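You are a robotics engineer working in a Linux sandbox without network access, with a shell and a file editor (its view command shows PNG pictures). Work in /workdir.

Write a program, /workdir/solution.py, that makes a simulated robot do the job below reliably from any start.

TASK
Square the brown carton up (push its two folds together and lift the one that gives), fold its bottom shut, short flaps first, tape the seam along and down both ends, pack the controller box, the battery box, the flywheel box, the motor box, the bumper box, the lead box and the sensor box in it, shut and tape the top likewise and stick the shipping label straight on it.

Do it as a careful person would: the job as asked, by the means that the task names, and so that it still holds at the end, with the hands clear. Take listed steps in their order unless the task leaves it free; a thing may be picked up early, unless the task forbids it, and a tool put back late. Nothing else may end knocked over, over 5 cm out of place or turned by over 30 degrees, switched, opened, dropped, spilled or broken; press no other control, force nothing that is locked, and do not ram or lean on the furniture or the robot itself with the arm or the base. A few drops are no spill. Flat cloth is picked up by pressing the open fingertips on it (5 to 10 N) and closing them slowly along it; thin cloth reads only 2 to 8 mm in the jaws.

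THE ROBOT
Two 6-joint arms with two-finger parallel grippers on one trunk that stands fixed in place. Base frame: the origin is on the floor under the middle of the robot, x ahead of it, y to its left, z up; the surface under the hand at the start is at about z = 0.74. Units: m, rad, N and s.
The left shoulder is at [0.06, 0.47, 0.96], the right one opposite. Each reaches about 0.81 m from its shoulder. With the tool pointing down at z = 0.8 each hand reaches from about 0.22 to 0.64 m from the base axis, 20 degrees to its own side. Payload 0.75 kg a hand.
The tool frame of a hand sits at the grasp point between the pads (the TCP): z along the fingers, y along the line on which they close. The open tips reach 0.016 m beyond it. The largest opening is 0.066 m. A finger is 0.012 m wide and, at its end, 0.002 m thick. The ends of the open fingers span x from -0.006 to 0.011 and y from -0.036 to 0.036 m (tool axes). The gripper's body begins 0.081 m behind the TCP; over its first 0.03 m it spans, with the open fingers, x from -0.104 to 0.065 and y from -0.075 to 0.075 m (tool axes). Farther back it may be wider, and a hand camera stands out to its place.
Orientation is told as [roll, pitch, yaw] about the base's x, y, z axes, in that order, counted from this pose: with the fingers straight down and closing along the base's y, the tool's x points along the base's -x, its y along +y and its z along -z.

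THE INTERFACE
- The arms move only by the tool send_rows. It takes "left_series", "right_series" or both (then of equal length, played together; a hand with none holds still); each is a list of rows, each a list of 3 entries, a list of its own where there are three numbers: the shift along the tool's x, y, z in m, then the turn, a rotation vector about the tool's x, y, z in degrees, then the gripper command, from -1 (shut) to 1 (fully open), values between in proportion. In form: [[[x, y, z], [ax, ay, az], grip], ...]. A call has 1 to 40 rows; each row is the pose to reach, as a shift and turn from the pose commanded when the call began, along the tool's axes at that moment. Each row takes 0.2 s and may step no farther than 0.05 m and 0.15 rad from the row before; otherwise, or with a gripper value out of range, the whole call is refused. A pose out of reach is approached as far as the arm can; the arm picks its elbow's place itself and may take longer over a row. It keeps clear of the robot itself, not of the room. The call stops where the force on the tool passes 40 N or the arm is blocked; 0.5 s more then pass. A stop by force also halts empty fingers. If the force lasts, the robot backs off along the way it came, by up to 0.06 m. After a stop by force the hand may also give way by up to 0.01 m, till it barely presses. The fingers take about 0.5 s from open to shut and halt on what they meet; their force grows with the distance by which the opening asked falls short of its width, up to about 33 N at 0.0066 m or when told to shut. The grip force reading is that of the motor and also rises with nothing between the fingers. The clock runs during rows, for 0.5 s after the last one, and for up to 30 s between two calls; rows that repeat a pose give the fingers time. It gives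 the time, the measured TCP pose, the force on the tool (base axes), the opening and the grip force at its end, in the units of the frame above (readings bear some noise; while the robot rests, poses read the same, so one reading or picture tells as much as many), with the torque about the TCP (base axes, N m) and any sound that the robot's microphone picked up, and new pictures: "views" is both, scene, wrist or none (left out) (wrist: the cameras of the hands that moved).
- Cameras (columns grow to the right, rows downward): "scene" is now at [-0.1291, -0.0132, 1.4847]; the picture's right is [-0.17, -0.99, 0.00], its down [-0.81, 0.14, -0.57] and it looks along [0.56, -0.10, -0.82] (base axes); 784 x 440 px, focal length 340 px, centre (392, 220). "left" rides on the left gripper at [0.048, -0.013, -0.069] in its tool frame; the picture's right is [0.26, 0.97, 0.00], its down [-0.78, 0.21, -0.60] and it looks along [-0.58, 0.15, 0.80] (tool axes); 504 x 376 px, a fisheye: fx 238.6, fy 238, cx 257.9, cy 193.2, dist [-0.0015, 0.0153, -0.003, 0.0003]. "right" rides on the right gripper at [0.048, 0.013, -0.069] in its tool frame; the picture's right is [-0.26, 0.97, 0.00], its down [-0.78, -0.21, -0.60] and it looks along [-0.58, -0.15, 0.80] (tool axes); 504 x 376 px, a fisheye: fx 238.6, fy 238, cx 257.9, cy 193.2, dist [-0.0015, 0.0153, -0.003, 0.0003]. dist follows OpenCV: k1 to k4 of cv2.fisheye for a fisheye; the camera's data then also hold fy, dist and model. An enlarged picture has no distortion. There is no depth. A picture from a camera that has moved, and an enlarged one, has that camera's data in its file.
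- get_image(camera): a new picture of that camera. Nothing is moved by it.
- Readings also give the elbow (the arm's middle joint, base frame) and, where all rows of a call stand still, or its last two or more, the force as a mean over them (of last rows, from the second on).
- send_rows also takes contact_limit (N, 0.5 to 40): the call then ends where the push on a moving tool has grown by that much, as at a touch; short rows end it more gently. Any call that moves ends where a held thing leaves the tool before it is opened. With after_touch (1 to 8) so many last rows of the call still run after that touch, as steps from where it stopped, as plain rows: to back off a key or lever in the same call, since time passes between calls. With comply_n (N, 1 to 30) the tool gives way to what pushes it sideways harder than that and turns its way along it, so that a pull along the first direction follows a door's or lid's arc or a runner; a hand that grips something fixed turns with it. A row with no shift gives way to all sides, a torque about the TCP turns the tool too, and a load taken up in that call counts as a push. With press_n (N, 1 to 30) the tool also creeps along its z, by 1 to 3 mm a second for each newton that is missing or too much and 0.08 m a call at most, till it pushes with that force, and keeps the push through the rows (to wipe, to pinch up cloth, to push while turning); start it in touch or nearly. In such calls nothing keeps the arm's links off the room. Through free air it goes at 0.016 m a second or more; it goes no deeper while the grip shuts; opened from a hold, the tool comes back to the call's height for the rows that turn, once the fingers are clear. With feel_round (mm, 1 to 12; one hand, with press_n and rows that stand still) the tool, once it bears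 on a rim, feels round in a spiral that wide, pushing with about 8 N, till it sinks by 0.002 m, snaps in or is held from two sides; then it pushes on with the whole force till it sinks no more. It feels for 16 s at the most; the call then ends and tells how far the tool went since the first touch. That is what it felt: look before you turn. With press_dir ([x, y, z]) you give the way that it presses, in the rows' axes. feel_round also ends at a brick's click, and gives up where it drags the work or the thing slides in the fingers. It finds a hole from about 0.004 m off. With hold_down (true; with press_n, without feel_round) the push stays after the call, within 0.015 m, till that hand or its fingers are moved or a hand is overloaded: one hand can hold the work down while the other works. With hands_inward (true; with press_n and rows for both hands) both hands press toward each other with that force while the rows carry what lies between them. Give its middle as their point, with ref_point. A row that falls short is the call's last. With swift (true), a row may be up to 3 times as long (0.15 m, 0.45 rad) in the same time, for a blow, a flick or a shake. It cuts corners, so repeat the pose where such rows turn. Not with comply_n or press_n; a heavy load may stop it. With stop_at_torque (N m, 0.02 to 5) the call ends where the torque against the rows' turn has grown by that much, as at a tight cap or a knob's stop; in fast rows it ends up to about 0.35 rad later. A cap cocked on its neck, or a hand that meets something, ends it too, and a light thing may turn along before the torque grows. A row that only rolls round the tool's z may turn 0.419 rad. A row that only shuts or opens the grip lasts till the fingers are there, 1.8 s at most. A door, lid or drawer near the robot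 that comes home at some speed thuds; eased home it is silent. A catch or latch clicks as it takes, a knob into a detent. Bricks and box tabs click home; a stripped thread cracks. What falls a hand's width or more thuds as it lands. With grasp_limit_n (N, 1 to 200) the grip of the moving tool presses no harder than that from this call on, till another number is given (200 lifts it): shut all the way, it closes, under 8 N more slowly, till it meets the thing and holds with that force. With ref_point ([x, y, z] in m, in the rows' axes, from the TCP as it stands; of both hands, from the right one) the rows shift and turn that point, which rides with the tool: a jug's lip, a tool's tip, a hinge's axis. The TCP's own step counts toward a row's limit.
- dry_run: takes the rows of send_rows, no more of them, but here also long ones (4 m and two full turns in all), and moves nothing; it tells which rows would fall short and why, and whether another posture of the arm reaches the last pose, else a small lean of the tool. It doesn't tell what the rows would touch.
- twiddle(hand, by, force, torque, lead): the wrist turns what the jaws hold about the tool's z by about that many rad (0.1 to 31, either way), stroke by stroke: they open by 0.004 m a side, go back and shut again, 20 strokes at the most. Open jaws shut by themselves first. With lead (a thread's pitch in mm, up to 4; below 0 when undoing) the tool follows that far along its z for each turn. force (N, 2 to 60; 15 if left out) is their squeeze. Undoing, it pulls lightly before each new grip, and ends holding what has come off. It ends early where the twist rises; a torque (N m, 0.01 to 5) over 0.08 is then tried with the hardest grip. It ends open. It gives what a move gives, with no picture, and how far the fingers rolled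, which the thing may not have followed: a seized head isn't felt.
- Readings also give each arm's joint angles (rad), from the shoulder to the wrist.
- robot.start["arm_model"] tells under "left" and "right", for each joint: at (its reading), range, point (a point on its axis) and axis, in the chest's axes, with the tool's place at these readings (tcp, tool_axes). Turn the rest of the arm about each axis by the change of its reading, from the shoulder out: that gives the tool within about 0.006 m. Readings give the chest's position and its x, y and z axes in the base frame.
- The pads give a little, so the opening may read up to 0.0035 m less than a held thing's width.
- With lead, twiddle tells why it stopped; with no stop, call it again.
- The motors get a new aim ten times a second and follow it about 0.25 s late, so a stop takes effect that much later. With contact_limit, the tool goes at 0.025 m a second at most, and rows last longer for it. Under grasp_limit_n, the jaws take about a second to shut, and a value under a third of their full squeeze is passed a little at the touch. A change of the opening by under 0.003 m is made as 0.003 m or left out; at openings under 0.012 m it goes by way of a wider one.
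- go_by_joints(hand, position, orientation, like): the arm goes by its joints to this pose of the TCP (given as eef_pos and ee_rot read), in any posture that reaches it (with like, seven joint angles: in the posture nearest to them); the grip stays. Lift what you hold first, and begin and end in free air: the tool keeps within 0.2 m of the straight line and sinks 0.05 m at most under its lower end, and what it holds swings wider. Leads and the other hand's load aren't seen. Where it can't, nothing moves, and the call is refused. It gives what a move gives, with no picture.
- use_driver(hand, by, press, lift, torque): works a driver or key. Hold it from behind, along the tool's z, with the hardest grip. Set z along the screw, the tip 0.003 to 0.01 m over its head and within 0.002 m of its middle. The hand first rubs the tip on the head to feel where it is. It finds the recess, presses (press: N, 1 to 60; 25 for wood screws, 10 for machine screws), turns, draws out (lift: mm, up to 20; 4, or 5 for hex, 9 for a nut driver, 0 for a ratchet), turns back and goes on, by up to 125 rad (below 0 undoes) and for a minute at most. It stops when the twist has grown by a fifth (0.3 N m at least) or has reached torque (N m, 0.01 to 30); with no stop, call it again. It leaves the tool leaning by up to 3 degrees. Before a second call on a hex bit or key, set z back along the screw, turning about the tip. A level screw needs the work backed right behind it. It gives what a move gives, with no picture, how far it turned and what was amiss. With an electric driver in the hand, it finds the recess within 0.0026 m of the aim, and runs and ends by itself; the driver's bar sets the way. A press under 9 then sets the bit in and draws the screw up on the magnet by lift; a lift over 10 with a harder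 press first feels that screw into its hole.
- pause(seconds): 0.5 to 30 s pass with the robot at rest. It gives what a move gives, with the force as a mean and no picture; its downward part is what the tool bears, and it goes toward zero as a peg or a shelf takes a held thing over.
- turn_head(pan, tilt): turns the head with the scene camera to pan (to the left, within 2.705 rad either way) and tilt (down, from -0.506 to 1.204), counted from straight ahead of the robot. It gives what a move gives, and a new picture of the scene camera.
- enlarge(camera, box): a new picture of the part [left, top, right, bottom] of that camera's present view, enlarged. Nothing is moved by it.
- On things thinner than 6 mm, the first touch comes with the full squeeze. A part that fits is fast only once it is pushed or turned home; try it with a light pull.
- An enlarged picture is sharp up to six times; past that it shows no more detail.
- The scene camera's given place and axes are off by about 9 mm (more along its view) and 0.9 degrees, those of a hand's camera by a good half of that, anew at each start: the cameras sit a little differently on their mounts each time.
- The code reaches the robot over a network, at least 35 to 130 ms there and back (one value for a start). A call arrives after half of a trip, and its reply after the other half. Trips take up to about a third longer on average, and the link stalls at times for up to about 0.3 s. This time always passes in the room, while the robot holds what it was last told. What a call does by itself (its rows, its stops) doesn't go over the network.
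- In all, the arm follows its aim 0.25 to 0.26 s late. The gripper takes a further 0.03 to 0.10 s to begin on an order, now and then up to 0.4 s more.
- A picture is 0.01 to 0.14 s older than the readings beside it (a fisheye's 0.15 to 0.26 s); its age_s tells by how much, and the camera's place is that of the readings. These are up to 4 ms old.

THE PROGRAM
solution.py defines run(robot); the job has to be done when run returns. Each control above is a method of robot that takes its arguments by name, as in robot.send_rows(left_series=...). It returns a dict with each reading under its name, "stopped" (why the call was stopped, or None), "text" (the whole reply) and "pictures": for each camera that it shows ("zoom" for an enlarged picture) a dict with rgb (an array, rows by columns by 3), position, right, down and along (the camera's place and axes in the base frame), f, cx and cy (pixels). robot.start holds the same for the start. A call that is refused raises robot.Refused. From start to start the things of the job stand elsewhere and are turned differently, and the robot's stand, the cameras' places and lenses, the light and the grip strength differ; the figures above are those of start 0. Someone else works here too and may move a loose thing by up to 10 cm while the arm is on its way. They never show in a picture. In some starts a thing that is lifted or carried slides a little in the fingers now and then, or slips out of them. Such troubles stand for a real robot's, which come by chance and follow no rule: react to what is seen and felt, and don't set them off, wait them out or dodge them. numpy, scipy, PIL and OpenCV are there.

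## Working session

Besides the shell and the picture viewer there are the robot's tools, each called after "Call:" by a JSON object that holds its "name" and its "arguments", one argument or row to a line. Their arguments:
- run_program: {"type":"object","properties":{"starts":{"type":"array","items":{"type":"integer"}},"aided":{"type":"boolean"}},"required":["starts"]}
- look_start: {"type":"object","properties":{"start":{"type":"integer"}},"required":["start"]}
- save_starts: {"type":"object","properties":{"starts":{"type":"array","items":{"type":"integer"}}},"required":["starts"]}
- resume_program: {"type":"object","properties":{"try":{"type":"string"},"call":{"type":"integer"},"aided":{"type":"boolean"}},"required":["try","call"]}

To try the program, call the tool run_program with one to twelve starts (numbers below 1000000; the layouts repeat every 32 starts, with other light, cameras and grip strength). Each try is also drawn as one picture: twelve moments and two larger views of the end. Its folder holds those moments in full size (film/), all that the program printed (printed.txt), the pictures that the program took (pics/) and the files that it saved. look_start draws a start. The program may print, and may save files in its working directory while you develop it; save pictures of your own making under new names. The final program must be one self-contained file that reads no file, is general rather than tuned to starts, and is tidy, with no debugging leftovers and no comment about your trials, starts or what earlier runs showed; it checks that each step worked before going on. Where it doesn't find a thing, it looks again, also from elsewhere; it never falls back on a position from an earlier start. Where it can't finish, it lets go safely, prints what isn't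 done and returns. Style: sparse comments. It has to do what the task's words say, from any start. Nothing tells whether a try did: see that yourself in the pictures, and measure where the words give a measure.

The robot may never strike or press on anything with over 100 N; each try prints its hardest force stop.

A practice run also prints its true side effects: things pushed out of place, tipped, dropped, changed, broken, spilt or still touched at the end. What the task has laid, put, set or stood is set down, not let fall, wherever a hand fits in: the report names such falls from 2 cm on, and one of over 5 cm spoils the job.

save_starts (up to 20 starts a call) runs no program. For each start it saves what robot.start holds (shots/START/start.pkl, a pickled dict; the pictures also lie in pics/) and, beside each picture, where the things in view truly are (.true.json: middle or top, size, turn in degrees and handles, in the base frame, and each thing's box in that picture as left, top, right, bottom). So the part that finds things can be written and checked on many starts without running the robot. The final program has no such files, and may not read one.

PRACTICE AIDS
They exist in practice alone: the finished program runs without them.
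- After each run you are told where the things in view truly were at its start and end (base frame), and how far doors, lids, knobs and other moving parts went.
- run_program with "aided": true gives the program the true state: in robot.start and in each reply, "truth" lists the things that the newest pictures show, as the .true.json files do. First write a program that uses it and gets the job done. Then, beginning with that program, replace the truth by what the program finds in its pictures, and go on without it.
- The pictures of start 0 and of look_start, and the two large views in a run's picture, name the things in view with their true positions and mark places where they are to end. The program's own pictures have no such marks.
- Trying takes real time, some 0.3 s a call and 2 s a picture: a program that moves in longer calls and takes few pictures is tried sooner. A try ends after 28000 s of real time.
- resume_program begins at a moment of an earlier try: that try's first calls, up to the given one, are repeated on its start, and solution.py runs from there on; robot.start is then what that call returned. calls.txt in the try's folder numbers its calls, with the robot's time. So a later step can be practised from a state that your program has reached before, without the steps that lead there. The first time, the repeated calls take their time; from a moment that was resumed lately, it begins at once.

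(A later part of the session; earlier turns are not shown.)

```bash
cd /workdir && sed -n 400,720p src/job2.py
```

```text
        self.rig.settle("right", within=0.003, tries=2)
        force = next((force for force in np.arange(0, 9, 1.5) if self.roll(*wall[0], force)), None)
        if force is None and not insist:
            self.roll(*before[-1])
            return False
        for more, place in zip((2.5, 3, 3.5, 3.5), wall[1:]):
            self.roll(*place, more + (4 if force is None else force))
        for place in after:
            self.roll(*place)
        return True

    def gun_stroke(self, stroke, slants, cost):
        """The stroke with the handle as level as the room allows, and its first joint angles."""
        rated = [(*self.rate_stroke(self.carton, stroke, slant), slant) for slant in slants]
        score, q, slant = max(rated, key=lambda r: r[0] - cost * r[2])
        if not score:
            raise Failed("the tape gun has no room")
        log("slant", slant)  #D
        return stroke(self.carton, slant), q

    def roll_on(self, force):
        """Lays tape up the right end and on to the seam's middle; False if none comes off."""
        rig = self.rig
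        (*end, (first, middle, _)), q = self.gun_stroke(tape_on, (20, 28, 36, 44), 0.008)
        rig.travel("right", q, pace=0.7)
        for self.droop in (0, 0.014, 0.028):
            if self.roll_wall(*end, insist=False):
                rig.settle("right", within=0.003, tries=2)
                self.roll(*first, down=force)
                return self.roll(*middle, down=force)
        return False

    def roll_off(self, force):
        """The left hand makes way, the right wrist turns over, and the gun lays the rest of the strip."""
        rig = self.rig
        rig.move(left=making_way(self.carton), shift=0.01)
        rig.bear("left", steadying(self.carton), 20)
        self.roll(*tape_on(self.carton, 0)[-1][-1])
        self.see_carton()
        (seam, *end), q = self.gun_stroke(tape_off, (8, 12, 16, 20, 26, 32, 38), 0.02)
        if rig.swivel("right", q):
            for place in seam[1:]:
                self.roll(*place, down=force)
            self.roll_wall(*end, insist=True)

    def taped(self):
        """Whether tape is to be seen along the whole seam and down both ends."""
        if self.see_flaps() < 90:
            return False
        carton = self.carton
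        ends = {h: np.array([carton.at(-0.124 * SIDE[h], 0, -down) for down in (0.02, 0.034)]) for h in HANDS}
        view = self.eyes.scene(Block(carton.at(), 0, (0.4, 0.4, 0.16)).corners())
        seam = view.stripe(np.array([carton.at(along) for along in np.linspace(-0.108, 0.108, 12)]), carton.out(LEFT), carton.out(NEAR))
        left = view.stripe(ends["left"], EZ, carton.out(NEAR))
        right = self.eyes.peer("right", ends["right"][0], carton.out(LEFT) - 0.8 * EZ).stripe(ends["right"], EZ, carton.out(NEAR))
        self.rig.rest("right")
        log("taped", seam.round(2), left.round(2), right.round(2))  #D
        return seam.min() > 0.15 and min(*left, *right) > 0.085

    def hold_again(self):
        """Puts the left hand back on flaps that a faulty strip keeps shut."""
        rig = self.rig
        for _ in range(4):
            path = [straddling(self.carton, 0.06), straddling(self.carton, 0.01)]
            rig.enter({"left": rig.choose("left", lambda: path + making_way(self.carton), [()], ignore=("carton",))[1]}, OPEN)
            if self.see_carton() and self.can_tape(self.carton):
                rig.move(left=path[1], shift=0.01)
                rig.bear("left", straddling(self.carton), 12)
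                return
        raise Failed("the carton is out of place for more tape")

    def tape(self, shut):
        """Tapes the flaps that the left hand holds, and once more if the strip is faulty."""
        rig = self.rig
        for force in (6, 8, 6, 9, 7):
            self.take_gun()
            rig.bear("left", straddling(self.carton), 23)
            begun = False
            try:
                begun = self.roll_on(force)
                if begun:
                    self.roll_off(force)
            except Failed:
                log("  roll_tape", traceback.format_exc()[-200:])  #D
            if rig.clearance("right", rig.arm["right"].want[None], ("left",))[0] < 0.01:
                rig.move(right=rig.aim("right").moved(0.03 * EZ + 0.02 * unit(rig.aim("right").p - self.carton.at())), shift=0.01)
            self.put_gun()
            if begun:
                rig.withdraw("left")
                rig.rest("left")
                if self.taped():
                    return
                self.hold_again() if self.carton.angles == CLOSED else shut()
            else:
                self.see_carton()
        raise Failed("the tape does not cover the seam and both ends")

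    def tape_bottom(self):
        self.tape(self.close_bottom)

    def tape_top(self):
        self.tape(self.close_top)

    # -------------------------------------------------------------- packing

    def lay_down(self):
        """Lays the carton on its side, with its open top toward the robot."""
        rig, (at, axis) = self.rig, STATIONS["turn"]
        plans = self.approach(lambda h, carton, *how: sum(laying_down(h, carton, at, axis, *how), []),
                              list(itertools.product((50, 56), (-90, 90), (-30, -15, 0))), lambda lean, twist, first: -0.01 * lean)
        paths = {h: laying_down(h, self.carton, at, axis, *plans[h]) for h in HANDS}
        rig.both(lambda h: paths[h][0])
        rig.settle(*HANDS)
        rig.both(lambda h: paths[h][1], shift=0.005)
        rep(rig, "squeezed"); log(norm(rig.pose("left").tip - rig.pose("right").tip))  #D
        rig.both(lambda h: paths[h][2], shift=0.004, turn=0.04)
        rig.pause(2)
        rep(rig, "hang"); log(norm(rig.pose("left").tip - rig.pose("right").tip)); snap(self, key="inside")  #D
        rig.both(lambda h: paths[h][3], shift=0.006)
        del self.things["carton"]
        self.tube, self.far = (vec(*at[:2], TABLE) + 0.015 * heading(axis + 90), axis - 180, 90), 0.056
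        self.things["flat"] = on_table(at, axis, (0.248, 0.273, 0.178))
        rig.rest(*HANDS)

    def turn_over(self):
        self.stand_up(UPRIGHT)
        self.drag(*STATIONS["pack"])

    def stow(self, name, how, level):
        """Sets the box in the left hand down in the carton; False if it was lost on the way."""
        rig, size = self.rig, self.things[name].size
        for _ in range(4):
            spot = Block((*self.carton.at(STACKS[STACK_OF[name]][0])[:2], level + size[2] / 2), self.carton.axis, size)
            path = stowing(self.carton, spot, how[1], how[3])
            _, q = rig.choose("left", lambda: path, [()], ignore=("carton", "table", "right", *BOXES))
            rig.travel("left", q, pace=0.8)
            if self.see_carton():
                break
        snap(self, self.carton.at(), 0.2, None)  #D
        holds = rig.width("left") > size[1] - 0.008
        if holds:
            rig.settle("left")
            rig.move(left=[pose.moved(gap=SHUT) for pose in path[1:-1]], shift=0.01)
            rig.settle("left")
            rep(rig, "over", "left")  #D
            rig.move(left=path[-1].moved(-0.002 * EZ, SHUT), shift=0.004)
            rep(rig, "down", "left")  #D
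            holds = rig.width("left") > size[1] - 0.008
            rig.arm["left"].carry()
            rig.grip(2, left=path[-1].gap)
            rig.move(left=path[-2::-1], shift=0.015)
        rig.arm["left"].carry()
        self.things[name] = spot
        box, share = self.eyes.hand("left").find_box(name, spot.centre, level)
        cmp_box(rig, name, box, share, "in"); cmp_box(rig, name, spot, 1, "put")  #D
        return holds

    def pack(self):
        levels = [FLOOR] * 3
        self.rig.rest("right")
        for name in BOXES:
            for _ in range(6):
                found = self.packing_grasps(name, self.things[name])
                log("pack", name, found and found[0][0])  #D
                if not found:
                    self.restage(name)
                elif self.take("left", name, *found[0]) and self.stow(name, found[0][0], levels[STACK_OF[name]]):
                    levels[STACK_OF[name]] = self.things[name].top
                    break
            else:
                raise Failed(f"the {name} box cannot be packed")
        self.rig.rest("left")
        for name in BOXES:
            del self.things[name]

    def restage(self, name):
        """Moves a box to where it can be taken in the way that its stack needs."""
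        size, room = self.things[name].size, [on_table(self.carton.centre, self.carton.axis, BODY + (0.12, 0.12, 0))]
        spots = (spot for spot in self.parking(name, room) if self.packing_grasps(name, on_table(*spot, size)))
        if not self.shift_box("left", name, list(itertools.islice(spots, 30))):
            raise Failed(f"the {name} box is out of reach")

    def fold_top(self):
        """With the boxes under them the short flaps cannot be creased flat, so the right hand wedges both down."""
        rig = self.rig

        def first(h, carton):
            return pinning(carton) if h == "left" else wedging(carton)

        def path(h, carton, *how):
            return (first(h, carton) + changing_flaps(h, carton, *how) + [long_flap(h, carton, a, *how, off=-0.02) for a in range(0, 91, 15)]
                    + [straddling(carton, 0.01)] * (h == "left"))

        plans = self.approach(path, list(itertools.product((15, 30, 45, 60), (41, 49))), lambda skew, lean: 0.004 * skew)
        short = {h: first(h, self.carton) for h in HANDS}
        rig.both(lambda h: short[h][0])
        rig.settle(*HANDS)
        if not (rig.both(lambda h: short[h][1:-2], shift=0.008) and rig.move(right=short["right"][-2:], shift=0.004)) or rig.lag("right")[2] < -0.016:
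            return self.let_go()
        rep(rig, "wedge"); snap(self, self.carton.at(), 0.2, "top flap")  #D
        far, near = ({h: plans[h]} for h in HANDS)
        rig.move(left=changing_flaps("left", self.carton, *plans["left"]), shift=0.012)
        if not self.turn_flaps(far, 0, 56):
            return self.let_go()
        rep(rig, "far"); snap(self, self.carton.at(), 0.2, "top flap")  #D
        rig.move(right=changing_flaps("right", self.carton, *plans["right"]), shift=0.012)
        return self.hold_shut(plans) if self.turn_flaps(far, 63, 90) and self.turn_flaps(near, 0, 90) else self.let_go()

    def close_top(self):
        for _ in range(4):
            if self.see_flaps() < 30:
                self.drag(*self.taping_station("top"))
            if self.fold_long_flaps() if min(self.carton.angles[::2]) > 80 else self.fold_top():
                return
        raise Failed("the top flaps will not shut")

    # -------------------------------------------------------------- label

    def see_label(self):
        was = self.label
        if was and self.note_label(self.eyes.scene(on_table(was[0], 0, (0.4, 0.4, 0.08)).corners())):
            return norm(self.label[0] - was[0]) < 0.006 and abs(self.label[1] - was[1]) < 4
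        self.rig.rest("right")
        if not self.note_label(self.eyes.scene(cuboid((0.3, 0.85), (-0.7, 0.1), (TABLE, TABLE + 0.08)))):
            raise Failed("the label is not to be seen")
        return False

    def peel_label(self):
        rig = self.rig
        for _ in range(4):
            self.see_label()
            how, q = rig.choose("right", lambda *how: peeling(*self.label, *how), itertools.product((15, 22, 30, 38), (1, -1)),
                                lambda pitch, roll: 0.005 * pitch, ("feeder",))
            path = peeling(*self.label, *how)
            rig.enter({"right": q}, path[0].gap)
            if not self.see_label():
                continue
            rig.move(right=path[1], shift=0.01)
            rig.settle("right")
            if rig.move(right=path[2], shift=0.005):
                rig.grip(3, right=SHUT)
                log("peel", how); rep(rig, "pinch", "right")  #D
                rig.move(right=path[3:], shift=0.005)
                rig.arm["right"].carry(LABEL_LOAD)
                return
            rig.move(right=path[1::-1], shift=0.01)
        raise Failed("the label cannot be taken off its feeder")

    def sight_label(self, profile):
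        spot = self.carton.at(0, LABEL_OFF)
        found = self.eyes.scene(Block(spot + 0.03 * EZ, 0, (0.2, 0.3, 0.06)).corners()).find_label_over(spot, self.carton.axis, profile)
        cmp_label(self, *found)  #D
        return found

    def bring_label(self):
        """The right hand brings the label over the carton, and the left one waits beside it."""
        rig = self.rig
        for _ in range(4):
            self.see_carton()
            carton = self.carton
            how, q = rig.choose("right", lambda *how: sum(labelling(carton.at(0, LABEL_OFF), carton.axis, *how), []),
                                itertools.product((28, 32, 36), (1, -1)), lambda pitch, roll: 0.01 * pitch, ("carton", "left"))
            rig.travel("right", q, pace=0.6)
            waiting = [dabbing(carton, 0.12, 0.05), dabbing(carton, 0.05), dabbing(carton, -0.05)]
            rig.enter({"left": rig.choose("left", lambda: waiting, [()], ignore=("carton", "right"))[1]}, waiting[0].gap)
            if self.see_carton():
                self.place(carton)
                return how
            rig.rest("left")
        raise Failed("the carton does not stay in its place")

    def lay_label(self, pitch, roll):
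        """Lines the label up by eye and lays it down; gives the hand's way out, or None if it has no label."""
        rig = self.rig
        goal = spot, axis = self.carton.at(0, LABEL_OFF), self.carton.axis
        for _ in range(4):
            lay, away = labelling(spot, axis, pitch, roll)
            rig.move(right=lay[1], shift=0.006)
            rig.settle("right")
            centre, yaw, share = self.sight_label(label_profile(pitch, pitch + 13, 0.016))
            if share < 0.3:
                rig.move(right=lay[0])
                return None
            if norm(centre - goal[0]) < 0.003 and abs(yaw - goal[1]) < 2:
                break
            spot, axis = goal[0] + rot_z(rad(goal[1] - yaw)) @ (spot - centre), axis + goal[1] - yaw
        rig.move(right=lay[2:], shift=0.004)
        return away

    def dab(self, along, gap=0.034):
        rig = self.rig
        rig.move(left=[rig.aim("left").moved(0.01 * EZ), dabbing(self.carton, along, 0.01, gap)], shift=0.008)
        rig.bear("left", dabbing(self.carton, along, 0, gap), 11)

    def stick_label(self):
        rig, away = self.rig, None
        for _ in range(3):
            self.peel_label()
            away = self.lay_label(*self.bring_label())
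            rig.arm["right"].carry()
            if away:
                break
            rig.rest(*HANDS)
        else:
            raise Failed("the label does not come off its feeder")
        rig.move(left=dabbing(self.carton, 0.045, 0.02), shift=0.01)
        for along in (0.045, 0.018, -0.006):
            self.dab(along)
        rig.grip(3, right=away[0].gap)
        rig.move(right=away, shift=0.004)
        rig.rest("right")
        for along in (-0.02, -0.035, -0.05):
            self.dab(along, 0.02)
        for along in np.linspace(-0.048, 0.048, 6):
            self.dab(along, 0.054)
        rig.withdraw("left")
        rig.rest("left")
        self.see_carton()
        centre, yaw, share = self.sight_label([(-0.057, 0), (0.057, 0)])
        if share < 0.6 or abs(yaw - self.carton.axis) > 6:
            raise Failed("the label does not lie flat and straight on the carton")
```

```bash
cd /workdir && cat src/dev.py && cat x1.py
```

```text
# ---- dev helpers
import json, pickle, traceback, re
np.set_printoptions(precision=3, suppress=True, linewidth=170)
def log(*a):
    with open("log.txt", "a") as f: print(*a, file=f)
STATE = None
class Counter:
    def __init__(self, robot, n=0): self.r, self.n, self.start, self.Refused, self.truth = robot, n, robot.start, robot.Refused, {}; self.note(robot.start)
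    def note(self, r):
        for t in r.get("truth", []): self.truth[t["name"]] = t
    def __getattr__(self, name):
        if name.startswith("__"): raise AttributeError(name)
        f = getattr(self.r, name)
        def call(**k):
            self.n += 1
            try: r = f(**k)
            except self.Refused as e:
                self.n -= 1; log(f"   #{self.n} {name} REFUSED {str(e)[:200]}"); raise
            self.note(r)
            if r.get("stopped"): log(f"   #{self.n} {name} STOP {r['stopped'][:120]}")
            for line in r.get("text", "").split("\n"):
                if line.strip() and "allow a turn" not in line and "stops so far" not in line and "rip" not in line.replace("grip", "") and "snap" not in line and not line.startswith(("t:", "left_", "right_", "chest", "head", "truth")) and "png" not in line and name not in ("enlarge", "get_image") and not (r.get("stopped") and r["stopped"][:20] in line): log(f"   #{self.n} {name}: {line[:200]}")
            return r
        return call
def rep(g, tag, *hands):
    for h in hands or HANDS:
        a, b = g.pose(h), g.aim(h)
        log(f"{tag} #{g.robot.n} t={g.last['t']:.0f} {h[0]} tip{a.tip} e{((a.tip-b.tip)*1000).round(0)} r{np.degrees(logm(a.R@b.R.T)).round(0)} F{g.force(h).round(0)} w{g.width(h)*1000:.1f}")
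def tr(g, key="carton"):
    out = []
    for t in g.robot.truth.values():
        if key in t["name"]:
            n = t["name"].replace("brown carton ", "").replace(" flap", "").replace("bottom", "b").replace("top", "t")
            if "now" in t: out.append(f"{n}={t['now']:.0f}")
            elif "inside" not in n: out.append(f"{n}:{t.get('top', t.get('centre'))} y{t.get('yaw')} t{t.get('tilt')}")
    log("   T", "; ".join(sorted(out)))
def cmp_box(g, name, box, share, tag):
    t = g.robot.truth.get(name + " box")
    if box is None or t is None: log("   see", name, "none" if box is None else box.centre, round(share, 2), tag)
    elif tag is not False or share < 0.7: log("   see", name, {True: "near", False: "far"}.get(tag, tag), ((box.centre - t["centre"]) * 1000).round(), f"yaw {wrap(box.yaw - t['yaw'], 90):.0f} share {share:.2f}")
def cmp_grasp(g, h, name, box, how):
    t = g.robot.truth.get(name + " box"); a = g.pose(h)
    if t: log("   grasp", name, h, how, "finger-truth y", round((a.p - t["centre"]) @ a.R[:, 1] * 1000), "box", ((box.centre - t["centre"]) * 1000).round(), "lag", (g.lag(h) * 1000).round(), "w", round((g.width(h) - across(box, how[0])) * 1000, 1))
def cmp_all(j):
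    T = j.rig.robot.truth
    if not T: return
    out = [f"{k[:3]}{((j.things[k].centre - T[k + ' box']['centre'])[:2] * 1000).round()}{wrap(j.things[k].yaw - T[k + ' box']['yaw'], 90):.0f}" for k in BOXES if k + " box" in T]
    t = T.get("red tape gun")
    if t and j.gun: out.append(f"gun{((j.gun[0] - t['handles'][0])[:2] * 1000).round()}{j.gun[1] - t['yaw']:.0f}")
    t = T.get("shipping label")
    if t: out.append(f"label{((j.label[0] - t['centre'])[:2] * 1000).round()}{j.label[1] - t['yaw']:.0f}" if j.label else "NO LABEL")
    log("survey", " ".join(out), np.round(j.edges, 2))
def truth_of(g, name, key="now"):
    t = g.robot.truth.get("brown carton " + name)
    return None if t is None else t.get(key)
def cmp_tube(g, centre, yaw, shear, share):
    t = g.robot.truth.get("brown carton inside"); e = ""
    if t:
        u = heading(t["yaw"]); e = ((centre - vec(*t["top"][:2], TABLE) - 0.045 * np.cross(EZ, u)) * 1000).round()[:2], round(yaw - t["yaw"]), truth_of(g, "right wall"), truth_of(g, "left wall")
    log("   tube", centre[:2], round(yaw), "shear", shear, f"share {share:.2f} err", *e)
def cmp_carton(g, centre, axis, angles, share):
    T = g.robot.truth; t = T.get("brown carton inside"); e = ""
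    if t: e = ((centre - vec(*t["top"][:2], TABLE)) * 1000).round()[:2], round(wrap(axis - t["yaw"], 180)), "tilt", t.get("tilt"), " ".join(f"{k.split()[2][0]}{k.split()[3][0]}{v['now']:.0f}" for k, v in sorted(T.items()) if "now" in v and abs(v["now"]) > 1.5)
    log("   carton", centre[:2], round(axis), angles, f"share {share:.2f} err", *e)
def cmp_gun(g, centre, yaw, share):
    t = g.robot.truth.get("red tape gun")
    log("   gun", f"share {share:.2f}", t and (((centre - t["handles"][0]) * 1000).round()[:2], round(yaw - t["yaw"])))
def cmp_label(j, centre, yaw, share):
    t = j.rig.robot.truth.get("shipping label"); c = j.carton; e = ""
    loc = lambda p: ((p - c.at(0, LABEL_OFF)) @ np.array([c.out(LEFT), c.out(NEAR)]).T * 1000).round()
    k = j.rig.robot.truth.get("brown carton inside")
    if t and k: e = "true", loc(np.array(t["centre"]) - k["top"] + c.centre), round(wrap(t["yaw"] + 90 - k["yaw"], 180), 1), "tilt", t.get("tilt"), t["foot_top_z"]
    log("   label", loc(centre), f"{yaw - c.axis:.1f} share {share:.2f}", *e)
def rep_roller(j, twist=0, force=0):
    g, c = j.rig, j.carton; A = g.arm["right"]; axes = np.array([c.out(LEFT), c.out(NEAR), EZ])
    at = lambda P: (axes @ (P.p + P.R @ A.point - c.at()) * 1000).round()
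    k = g.robot.truth.get("red tape gun"); tru = ""
    if k:
        ins = g.robot.truth["brown carton inside"]; tc = Carton(np.array(ins["top"][:2]), c.axis + wrap(ins["yaw"] - c.axis, 180), c.rim); A2 = np.array([tc.out(LEFT), tc.out(NEAR), EZ])
        t = A2[0]; o, m = np.array(k["handles"][0]), np.array(k["centre"]); d = m - o
        psi = np.arctan2(-d[2], -d @ t) + np.arctan2(0.0175, 0.0935); ug = -(t * np.cos(psi) + EZ * np.sin(psi))
        tru = f"true{(A2 @ (m + 0.1385 * ug - 0.0485 * np.cross(A2[1], ug) + A2[1] * (d @ A2[1]) * 1.48 - tc.at()) * 1000).round()} psi{np.degrees(psi):.0f} yw{np.degrees(d @ A2[1] / 0.095):.0f}"
    log(f"  #{g.robot.n} f{force:.0f} tw{twist:.0f} read{at(g.pose('right'))} {tru} F{(axes @ g.force('right')).round()} w{g.width('right') * 1000:.1f}".replace(".]", "]").replace(". ", " "), *[w for w in g.heard if w in ("rip", "snap", "snip", "cut", "thud")])
def freeze(o, memo):
    if isinstance(o, Counter): return ("__robot__",)
    if type(o).__name__ in globals() and type(o).__module__ == __name__:
        if id(o) in memo: return ("__ref__", id(o))
        memo[id(o)] = 1
        return ("__obj__", type(o).__name__, id(o), freeze(o.__dict__, memo))
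    if isinstance(o, dict):
        if id(o) in memo: return ("__ref__", id(o))
        memo[id(o)] = o
        return ("__dict__", id(o), {k: (v * 0 if k == "rgb" else {} if k == "pictures" else freeze(v, memo)) for k, v in o.items()})
    if isinstance(o, (list, tuple)): return ("__seq__", type(o), [freeze(v, memo) for v in o])
    return o
def thaw(o, memo, robot):
    if not isinstance(o, tuple): return o
    if o[0] == "__robot__": return robot
    if o[0] == "__ref__": return memo[o[1]]
    if o[0] == "__seq__": return o[1](thaw(v, memo, robot) for v in o[2])
    if o[0] == "__dict__":
        d = memo[o[1]] = {}; d.update({k: thaw(v, memo, robot) for k, v in o[2].items()}); return d
    x = memo[o[2]] = object.__new__(globals()[o[1]]); x.__dict__ = thaw(o[3], memo, robot); return x
def ck(j, name):
    import zlib
    r = j.rig.robot; open(f"{name}.ck", "wb").write(zlib.compress(pickle.dumps((r.n, name, r.truth, freeze(j, {}))))); log(f"CK {name} #{r.n} t={j.rig.last['t']:.0f}")
def snap(j, P=(0.4, -0.05, 0.85), r=0.2, key="carton"):
    j.eyes.scene(Block(P, 0, (r, 2 * r, r)).corners())
    if key: tr(j.rig, key)
def dev_run(robot, steps):
    import zlib
    robot = Counter(robot)
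    if STATE:
        robot.n, name, robot.truth, st = pickle.loads(zlib.decompress(STATE)); robot.note(robot.start); j = thaw(st, {}, robot)
        if name in steps: steps = steps[steps.index(name) + 1:]
    else: j = Job(robot)
    try:
        for s in steps:
            if s == STOP: break
            (getattr(j, s) if hasattr(j, s) else lambda: globals()[s](j))(); ck(j, s)
        log("DONE")
    except Exception:
        import sys; e = sys.exc_info(); log(f"FAIL #{robot.n}", ">".join(f"{f.name}:{f.lineno}" for f in traceback.extract_tb(e[2])[1:]), repr(e[1]))
STOP = None

def exp(j):
    rig = j.rig
    A = [(.113,.016,72,0,6), (.128,.016,58,0,6), (.138,.008,42,2,4), (.140,-.004,28,3,1), (.138,-.016,20,5), (.138,-.03,22,6), (.138,-.045,25,6), (.138,-.058,28,6)]
    B = [(.125,.016,72,0,6), (.135,.022,50), (.148,.008,30), (.148,-.008,20), (.138,-.016,20,3), (.138,-.03,22,6), (.138,-.045,25,7), (.138,-.058,28,7)]
    for V in (A, B, A, B):
        log("--")
        rig.move(right=rolling(j.carton, .0, .05, 62), shift=.015); rig.move(right=rolling(j.carton, 0, .016, 62, 0, 6), shift=.005)
        for k in V:
            rig.move(right=rolling(j.carton, *k), shift=.005, turn=.03); rep_roller(j, 0, (k + (0,))[3])
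        rig.move(right=[rolling(j.carton, *k) for k in ((0.16, -0.04, 34), (0.18, 0.0, 45), (0.15, 0.1, 60), (.1, .12, 75))], shift=.01)
```

View /workdir/start0/pics/000_scene.png

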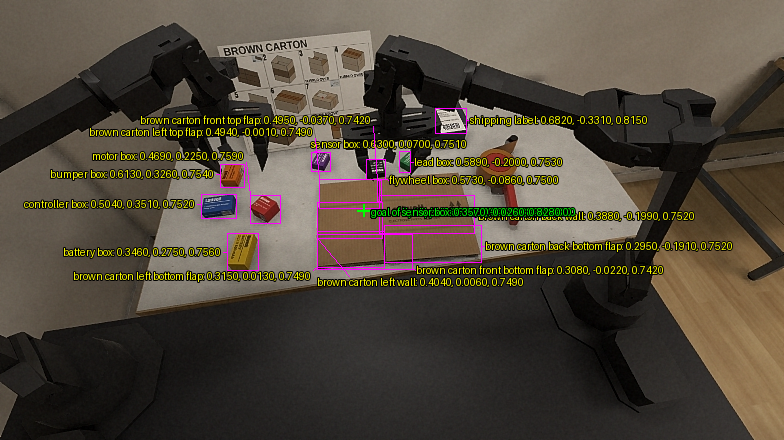

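```bash
cd /workdir && cat off.py t1.py plan1.py; sed -n '/^class Carton/,/^class Eyes/p' src/see.py | head -80; grep -n "ON_FLAPS\|UPRIGHT\|^LEFT\|CLOSED" src/see.py | head
```

```text
exec(open('/workdir/plan1.py').read().split("if __name__")[0])
import zlib
log=lambda *a: None
def loadck(f):
    n,name,truth,st=pickle.loads(zlib.decompress(open(f,'rb').read())); r=types.SimpleNamespace(n=n,truth=truth); return thaw(st,{},r)
def why(g,h,path,ignore=()):
    path=densify(path); arm=g.arm[h]; out=[]
    gap=max(arm.gap if a.gap is None else a.gap for a in path)
    for q in arm.postures(path[:1])[:,0]:
        Q=arm.track(path,q); m=np.nan_to_num(np.minimum(Q-LIMITS[:,0],LIMITS[:,1]-Q),nan=-9); i,k=np.unravel_index(m.argmin(),m.shape)
        c=g.clearance(h,np.nan_to_num(Q),(*ignore,OTHER[h]),gap)
        out.append(f"m{m.min():.2f}(j{k}@{i}/{len(Q)}) el{np.nanmin(Q[:,2]):.2f} w{np.nanmin(np.abs(Q[:,4])):.2f}@{np.nanargmin(np.abs(Q[:,4])) if np.isfinite(Q[:,4]).any() else -1} c{c.min()*1000:.0f}@{c.argmin()}")
    return " | ".join(out)
def sview(j,f):
    p=load(f); return View(p,*Eyes.scene_camera(p,j.eyes.error),j.eyes.white['scene'])
def overlay(v,field,pieces,reach=.004):
    im=np.clip(v.picture['rgb']*1.4,0,255).astype(np.uint8).copy(); P,A=v.outline(pieces,.006); good,n,t=v.edges(field,P,A,reach*v.scale(P[0]))
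    for p,g in zip(v.project(P),good): cv2.circle(im,(int(p[0]),int(p[1])),1,(0,255,0) if g else (255,0,255),-1)
    return im
def grey(f): return np.dstack([np.where(np.isnan(f),0,f*255),np.nan_to_num(f)*255,np.where(np.isnan(f),160,f*255)]).astype(np.uint8)
exec(open('off.py').read())
j=world(0); g=j.rig; arm=g.arm['right']
for k in list(g.things):
    if k not in('deck','mast'): del g.things[k]
for name,rim in (('bottom',ON_FLAPS),('top',UPRIGHT)):
  for d in ((0,0,0),(.026,.026,0),(0,0,-6),(0,0,6)):
    at,ax=STATIONS[name]; c=Carton(at[:2]+d[:2],ax+d[2],rim,CLOSED); arm.carry(*GUN_LOAD)
    print(name,d,[[float(round(j.rate_stroke(c,f,s)[0],2)) for s in S] for f,S in ((tape_on,(14,24,34)),(tape_off,(8,12,16,20,26)))])
# offline planning check of clear() with true positions
exec(open('tools.py').read()); exec(compile(open('src/paths.py').read(),'src/paths.py','exec')); exec(compile(open('src/job.py').read()+open('src/job2.py').read(),'job','exec'))
import types,time
log=lambda *a: None
EDG=[[0.23, 0.5], [0.23, 0.44], [0.25, 0.51], [0.25, 0.55], [0.23, 0.5], [0.22, 0.5], [0.29, 0.61], [0.29, 0.59], [0.23, 0.42], [0.22, 0.65], [0.26, 0.45], [0.23, 0.53], [0.26, 0.55], [0.29, 0.56], [0.23, 0.5], [0.25, 0.55]]
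def world(n):
    T=things(n); j=Job(types.SimpleNamespace(start=pickle.load(open(f'shots/{n}/start.pkl','rb')))); g=j.rig; g.last=dict(g.last)
    for h in HANDS: g.last[h+'_joint angles']=np.insert(REST,2,0); g.arm[h].lose(REST)
    g.rest=lambda *a: None; j.survey=lambda: None; j.edges=EDG[n]
    t=T['brown carton inside']; u=heading(t['yaw']); j.flat=(vec(*t['top'][:2],TABLE)+.085*u+.045*np.cross(EZ,u),t['yaw']); j.things['flat']=on_table(*j.flat,(.41,.273,.012))
    for k in BOXES:
        if k+' box' in T: t=T[k+' box']; j.things[k]=Block(t['centre'],t['yaw'],t['size'])
        else: j.things[k]=on_table(vec(.6,-.1,0),30,BOXES[k][0])
    t=T.get('red tape gun')
    if t: c=vec(*t['handles'][0][:2],TABLE); j.note_gun(types.SimpleNamespace(find_gun=lambda:(c,t['yaw'],1)))
    elif not j.note_gun(View(g.robot.start['pictures']['scene'])): j.note_gun(types.SimpleNamespace(find_gun=lambda:(vec(.38,-.44,TABLE),0,1)))
    t=T.get('shipping label',dict(centre=(.68,-.33),yaw=-90)); j.note_label(types.SimpleNamespace(find_label=lambda k:(vec(*t['centre'][:2],TABLE),t['yaw'],1)))
    return j
if __name__=='__main__':
  ims=[]
  for n in range(16):
    j=world(n); out=[]; t0=time.time(); im=np.full((240,420,3),255,np.uint8)
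    def poly(b,c,th=1): P=b.corners()[[0,2,6,4]]; cv2.polylines(im,[np.int32(np.c_[(.68-P[:,1])*400,(.75-P[:,0])*400])],True,c,th)
    for k in BOXES: poly(j.things[k],(180,180,180))
    j.take=lambda h,name,how,q: out.append(f'{name[:3]}{h[0]}{how}') or True
    j.put=lambda h,name,spot,*a: j.things.__setitem__(name,spot)
    try: j.clear()
    except Failed as e: out.append('FAIL')
    print(n,' '.join(out).replace(', ',','),round(time.time()-t0))
    for b in j.work_room(): poly(b,(200,150,80))
    for k in BOXES: poly(j.things[k],(0,0,255),2)
    poly(Block((j.edges[0]+.3,j.edges[1]-.64,0),0,(.6,1.28,0)),(0,150,0)); ims.append(im)
  sheet(ims,4,420)
class Carton:
    """The standing carton: its middle on the table, its long axis, its rim's height and its upper flaps' angles."""

    def __init__(self, centre, axis, rim, angles=(0, 0, 0, 0)):
        self.centre, self.axis, self.rim, self.angles = vec(*centre[:2], TABLE), axis, rim, angles

    def out(self, side):
        return heading(self.axis + side)

    def at(self, along=0.0, near=0.0, up=0.0):
        return self.centre + along * self.out(LEFT) + near * self.out(NEAR) + (self.rim + up) * EZ

    def on_flap(self, side, angle, reach=0.062, off=0.0):
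        """A point over the outer face of a flap that is folded in by that angle."""
        out, c, s = self.out(side), np.cos(rad(angle)), np.sin(rad(angle))
        hinge = self.at() + (0.087 * out if side % 180 else 0.122 * out - 0.004 * EZ)
        return hinge + reach * (c * EZ - s * out) + (0.002 + off) * (c * out + s * EZ)

    def shape(self, angles):
        own = Carton((0, 0), 0, self.rim - TABLE)
        parts = ((0.004, (0, self.rim)), (0, (self.rim - 0.099, self.rim - 0.002)))
        return [np.array([(*p, z) for p in section(notch) for z in heights]) for notch, heights in parts] + [
            np.array([own.on_flap(side, angle, reach, off) + k * (0.116 if side % 180 else 0.081) * own.out(side + 90)
                      for reach, off, k in cuboid((0, 0.086), (-0.004, 0), (-1, 1))]) for side, angle in zip(SIDES, angles)]

    def block(self):
        height = self.rim + max(0.004, 0.086 * np.cos(rad(min(self.angles))))
        return Block(self.centre + height / 2 * EZ, self.axis, (0.248, 0.178, height))


# ------------------------------------------------------------------ pictures

class View:
    """A picture, where its camera truly was, and its colours relative to the table's."""

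    def __init__(self, picture, position=None, axes=None, white=None):
        self.picture = picture
        self.position = picture["position"] if position is None else position
        self.axes = camera_axes(picture) if axes is None else axes
        self.rgb = cv2.GaussianBlur(picture["rgb"].astype(np.float32), (0, 0), 0.8) + 4
        self.white = self.table_colour() if white is None else white
        tint = self.rgb / self.white
        top = tint.max(-1)
        self.hue = -np.diff(tint, axis=-1) / top[..., None]
        pale = top[(norm(self.hue) < 0.06) & (top > 0.45)]
        self.light = top / (np.percentile(pale, 70) if pale.size > 0.05 * top.size else 1)

    def project(self, points):
        pic, d = self.picture, (points - self.position) @ self.axes
        if pic.get("model") == "fisheye":
            r = norm(d[..., :2]) + 1e-12
            t = np.arctan2(r, d[..., 2])
            scale = t * np.polyval([*pic["dist"][::-1], 1], t * t) / r
        else:
            scale = 1 / np.maximum(d[..., 2], 1e-3)
        return d[..., :2] * scale[..., None] * (pic["f"], pic.get("fy", pic["f"])) + (pic["cx"], pic["cy"])

    def point(self, pixel, z):
        """Where the ray of a pixel of an undistorted picture comes to the height z."""
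        pic = self.picture
        ray = self.axes @ vec(pixel[0] - pic["cx"], pixel[1] - pic["cy"], pic["f"])
        return self.position + ray * (z - self.position[2]) / ray[2]

    def scale(self, point):
        return self.picture["f"] / norm(point - self.position)

    @staticmethod
    def sample(image, pixels, outside=np.nan):
        return map_coordinates(image, [pixels[..., 1] - 0.5, pixels[..., 0] - 0.5], order=1, cval=outside)

    def read(self, image, points):
        return self.sample(image, self.project(points))

    def table_colour(self):
        points = cuboid(np.linspace(0.3, 0.68, 30), np.linspace(-0.6, 0.4, 60), (TABLE,))
        colours = np.stack([self.read(self.rgb[..., k], points) for k in range(3)], -1)
        colours = colours[np.isfinite(colours[:, 0])]
        return np.median(colours[colours.min(1) > np.percentile(colours.min(1), 75)], 0)

    def likeness(self, hue):
43:ON_FLAPS, UPRIGHT = 0.187, 0.105  # height of the upper hinges over the table
44:LEFT, NEAR, RIGHT, FAR = SIDES = (0, 90, 180, 270)  # the carton's walls, as turns from its axis
45:CLOSED = (90, 90, 90, 90)
```

```bash
cd /workdir && sed -n '/^class Eyes/,$p' src/see.py; ls shots | tr '\n' ' '
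```

```text
class Eyes:
    """Takes pictures with the calibrated cameras."""

    def __init__(self, rig):
        self.rig = rig
        self.error = np.zeros(6)
        self.whole = rig.robot.turn_head(pan=0.0, tilt=0.9)["pictures"]["scene"]
        self.white = {"scene": View(self.whole).white}

    @staticmethod
    def scene_camera(picture, error):
        return picture["position"] + error[:3], expm(error[3:]) @ camera_axes(picture)

    def hand_camera(self, h, q, offset, base, mount):
        (p, R), (place, axes) = fk(h, q + offset)[:2], self.rig.arm[h].eye
        return p + base + R @ (place + mount[:3]), R @ expm(mount[3:]) @ axes

    def scene(self, points=None):
        """A new picture of the scene camera, enlarged on these points."""
        if points is None:
            picture = self.rig.robot.get_image(camera="scene")["pictures"]["scene"]
        else:
            pixels = View(self.whole, *self.scene_camera(self.whole, self.error), self.white["scene"]).project(points)
            size = vec(*self.whole["rgb"].shape[1::-1])
            half = size * np.clip((np.ptp(pixels, axis=0) / size).max(), 1 / 5, 1) / 2
            middle = np.clip((pixels.min(0) + pixels.max(0)) / 2, half, size - half)
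            box = [int(k) for k in (*(middle - half), *(middle + half))]
            picture = self.rig.robot.enlarge(camera="scene", box=box)["pictures"]["zoom"]
        return View(picture, *self.scene_camera(picture, self.error), self.white["scene"])

    def hand(self, h):
        rig, arm = self.rig, self.rig.arm[h]
        rig.play({h: [(arm.want, arm.gap, arm.push)]}, views="wrist")
        camera = self.hand_camera(h, rig.joints(h), arm.offset, arm.base, arm.mount)
        return View(rig.last["pictures"][h], *camera, self.white.get(h))

    def postures(self, h, target, direction, spread, distances):
        """Easy postures in free air from which a hand's camera looks at the target in about that direction."""
        rig, (place, axes), poses = self.rig, self.rig.arm[h].eye, []
        for *off, roll, far in rig.random.uniform((-1, -1, -1, 0, distances[0]), (1, 1, 1, 2 * np.pi, distances[1]), (1500, 5)):
            look = unit(direction + np.multiply(off, spread))
            R = frame(look, x=EX + 0.01 * EZ) @ rot_z(roll) @ rot_x(-0.25) @ axes.T
            poses.append(Pose(target - far * look - R @ place, R))
        Q = rig.arm[h].postures(poses).reshape(-1, 6)
        Q = Q[(margin(Q) > 0.2) & (np.abs(Q[:, 4]) > 0.3) & (Q[:, 2] > 0.7) & (np.abs(Q[:, 3]) < 2.3)]
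        Q = Q[rig.clearance(h, Q) > 0.04] if len(Q) else Q
        if not len(Q):
            raise Failed(f"the {h} hand finds no place to look from")
        return Q

    def peer(self, h, target, direction, distances=(0.16, 0.3)):
        Q = self.postures(h, target, direction, 0.3, distances)
        self.rig.travel(h, Q[np.argmin(norm(Q - REST))])
        return self.hand(h)

    def viewpoints(self, h, target, count):
        """Postures that show the target and tell the most about the arm's errors."""
        Q = self.postures(h, target, vec(0.3, 0.45 * SIDE[h], -1), (0.6, 0.65, 0), (0.27, 0.38))
        errors = np.array([np.hstack([jacobian(h, q), np.eye(6)[:, :3], np.kron(np.eye(2), fk(h, q)[1])]) for q in Q])
        gains = errors.swapaxes(1, 2) @ (errors / np.repeat((0.002, 0.005), 3)[:, None] ** 2)
        known, chosen = np.diag(ARM_ERRORS ** -2), []
        for _ in range(count):
            i = np.argmax(np.linalg.slogdet(known + gains)[1])
            known, gains[i] = known + gains[i], 0
            chosen.append(Q[i])
        return sorted(chosen, key=lambda q: (q[4] < 0, q[5]))

    def calibrate(self, shots, centre, yaw):
        """Fits the errors of both arms and of all cameras to views (camera, joint angles, View) of the flat carton."""
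        spread = np.r_[np.repeat((0.007, 0.012), 3), 0.05, 0.05, 5, ARM_ERRORS, ARM_ERRORS]
        x = np.zeros(len(spread))

        def unpack(x):
            e = x * spread
            return e[:6], (centre + vec(e[6], e[7], 0), yaw + e[8]), {h: np.split(a, (6, 9)) for h, a in zip(HANDS, np.split(e[9:], 2))}

        def aim_views(x):
            error, flat, arms = unpack(x)
            for h, q, view in shots:
                view.position, view.axes = self.hand_camera(h, q, *arms[h]) if h in arms else self.scene_camera(view.picture, error)
            return flat

        def misfit(x):
            at, turn = aim_views(x)
            return np.concatenate([((view.project(at + points @ rot_z(rad(turn)).T) - target) * normal).sum(1)
                                   for view, points, normal, target in seen] + [x])

        fields = [view.card() for _, _, view in shots]
        places = [view.find_flat(centre, yaw, 0.06)[:2] for _, _, view in shots]
        for reach in (12, 12, 6, 3, 2):
            seen, counts = [], []
            for (_, _, view), field, (at, turn) in zip(shots, fields, places):
                points, along = view.outline(placed(FLAT, at, turn), 0.008)
                good, normal, target = view.edges(field, points, along, reach)
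                seen.append((view, (points[good] - at) @ rot_z(rad(turn)), normal[good], target[good]))
                counts.append(good.mean())
            result = least_squares(misfit, x, loss="soft_l1" if reach > 6 else "cauchy", f_scale=max(0.6, reach / 6), max_nfev=15)
            x = result.x
            places = [aim_views(x)] * len(shots)
        self.error, flat, arms = unpack(x)
        for h, (offset, base, mount) in arms.items():
            self.rig.arm[h].offset, self.rig.arm[h].base, self.rig.arm[h].mount = offset, base, mount
        log("cal res", np.median(np.abs(result.fun)).round(2), np.round(counts, 2))  #D
        return flat, counts
0 1 10 108 109 11 110 111 12 13 14 15 2 3 32 33 34 35 36 37 38 39 4 5 6 7 72 73 74 75 8 9 
```

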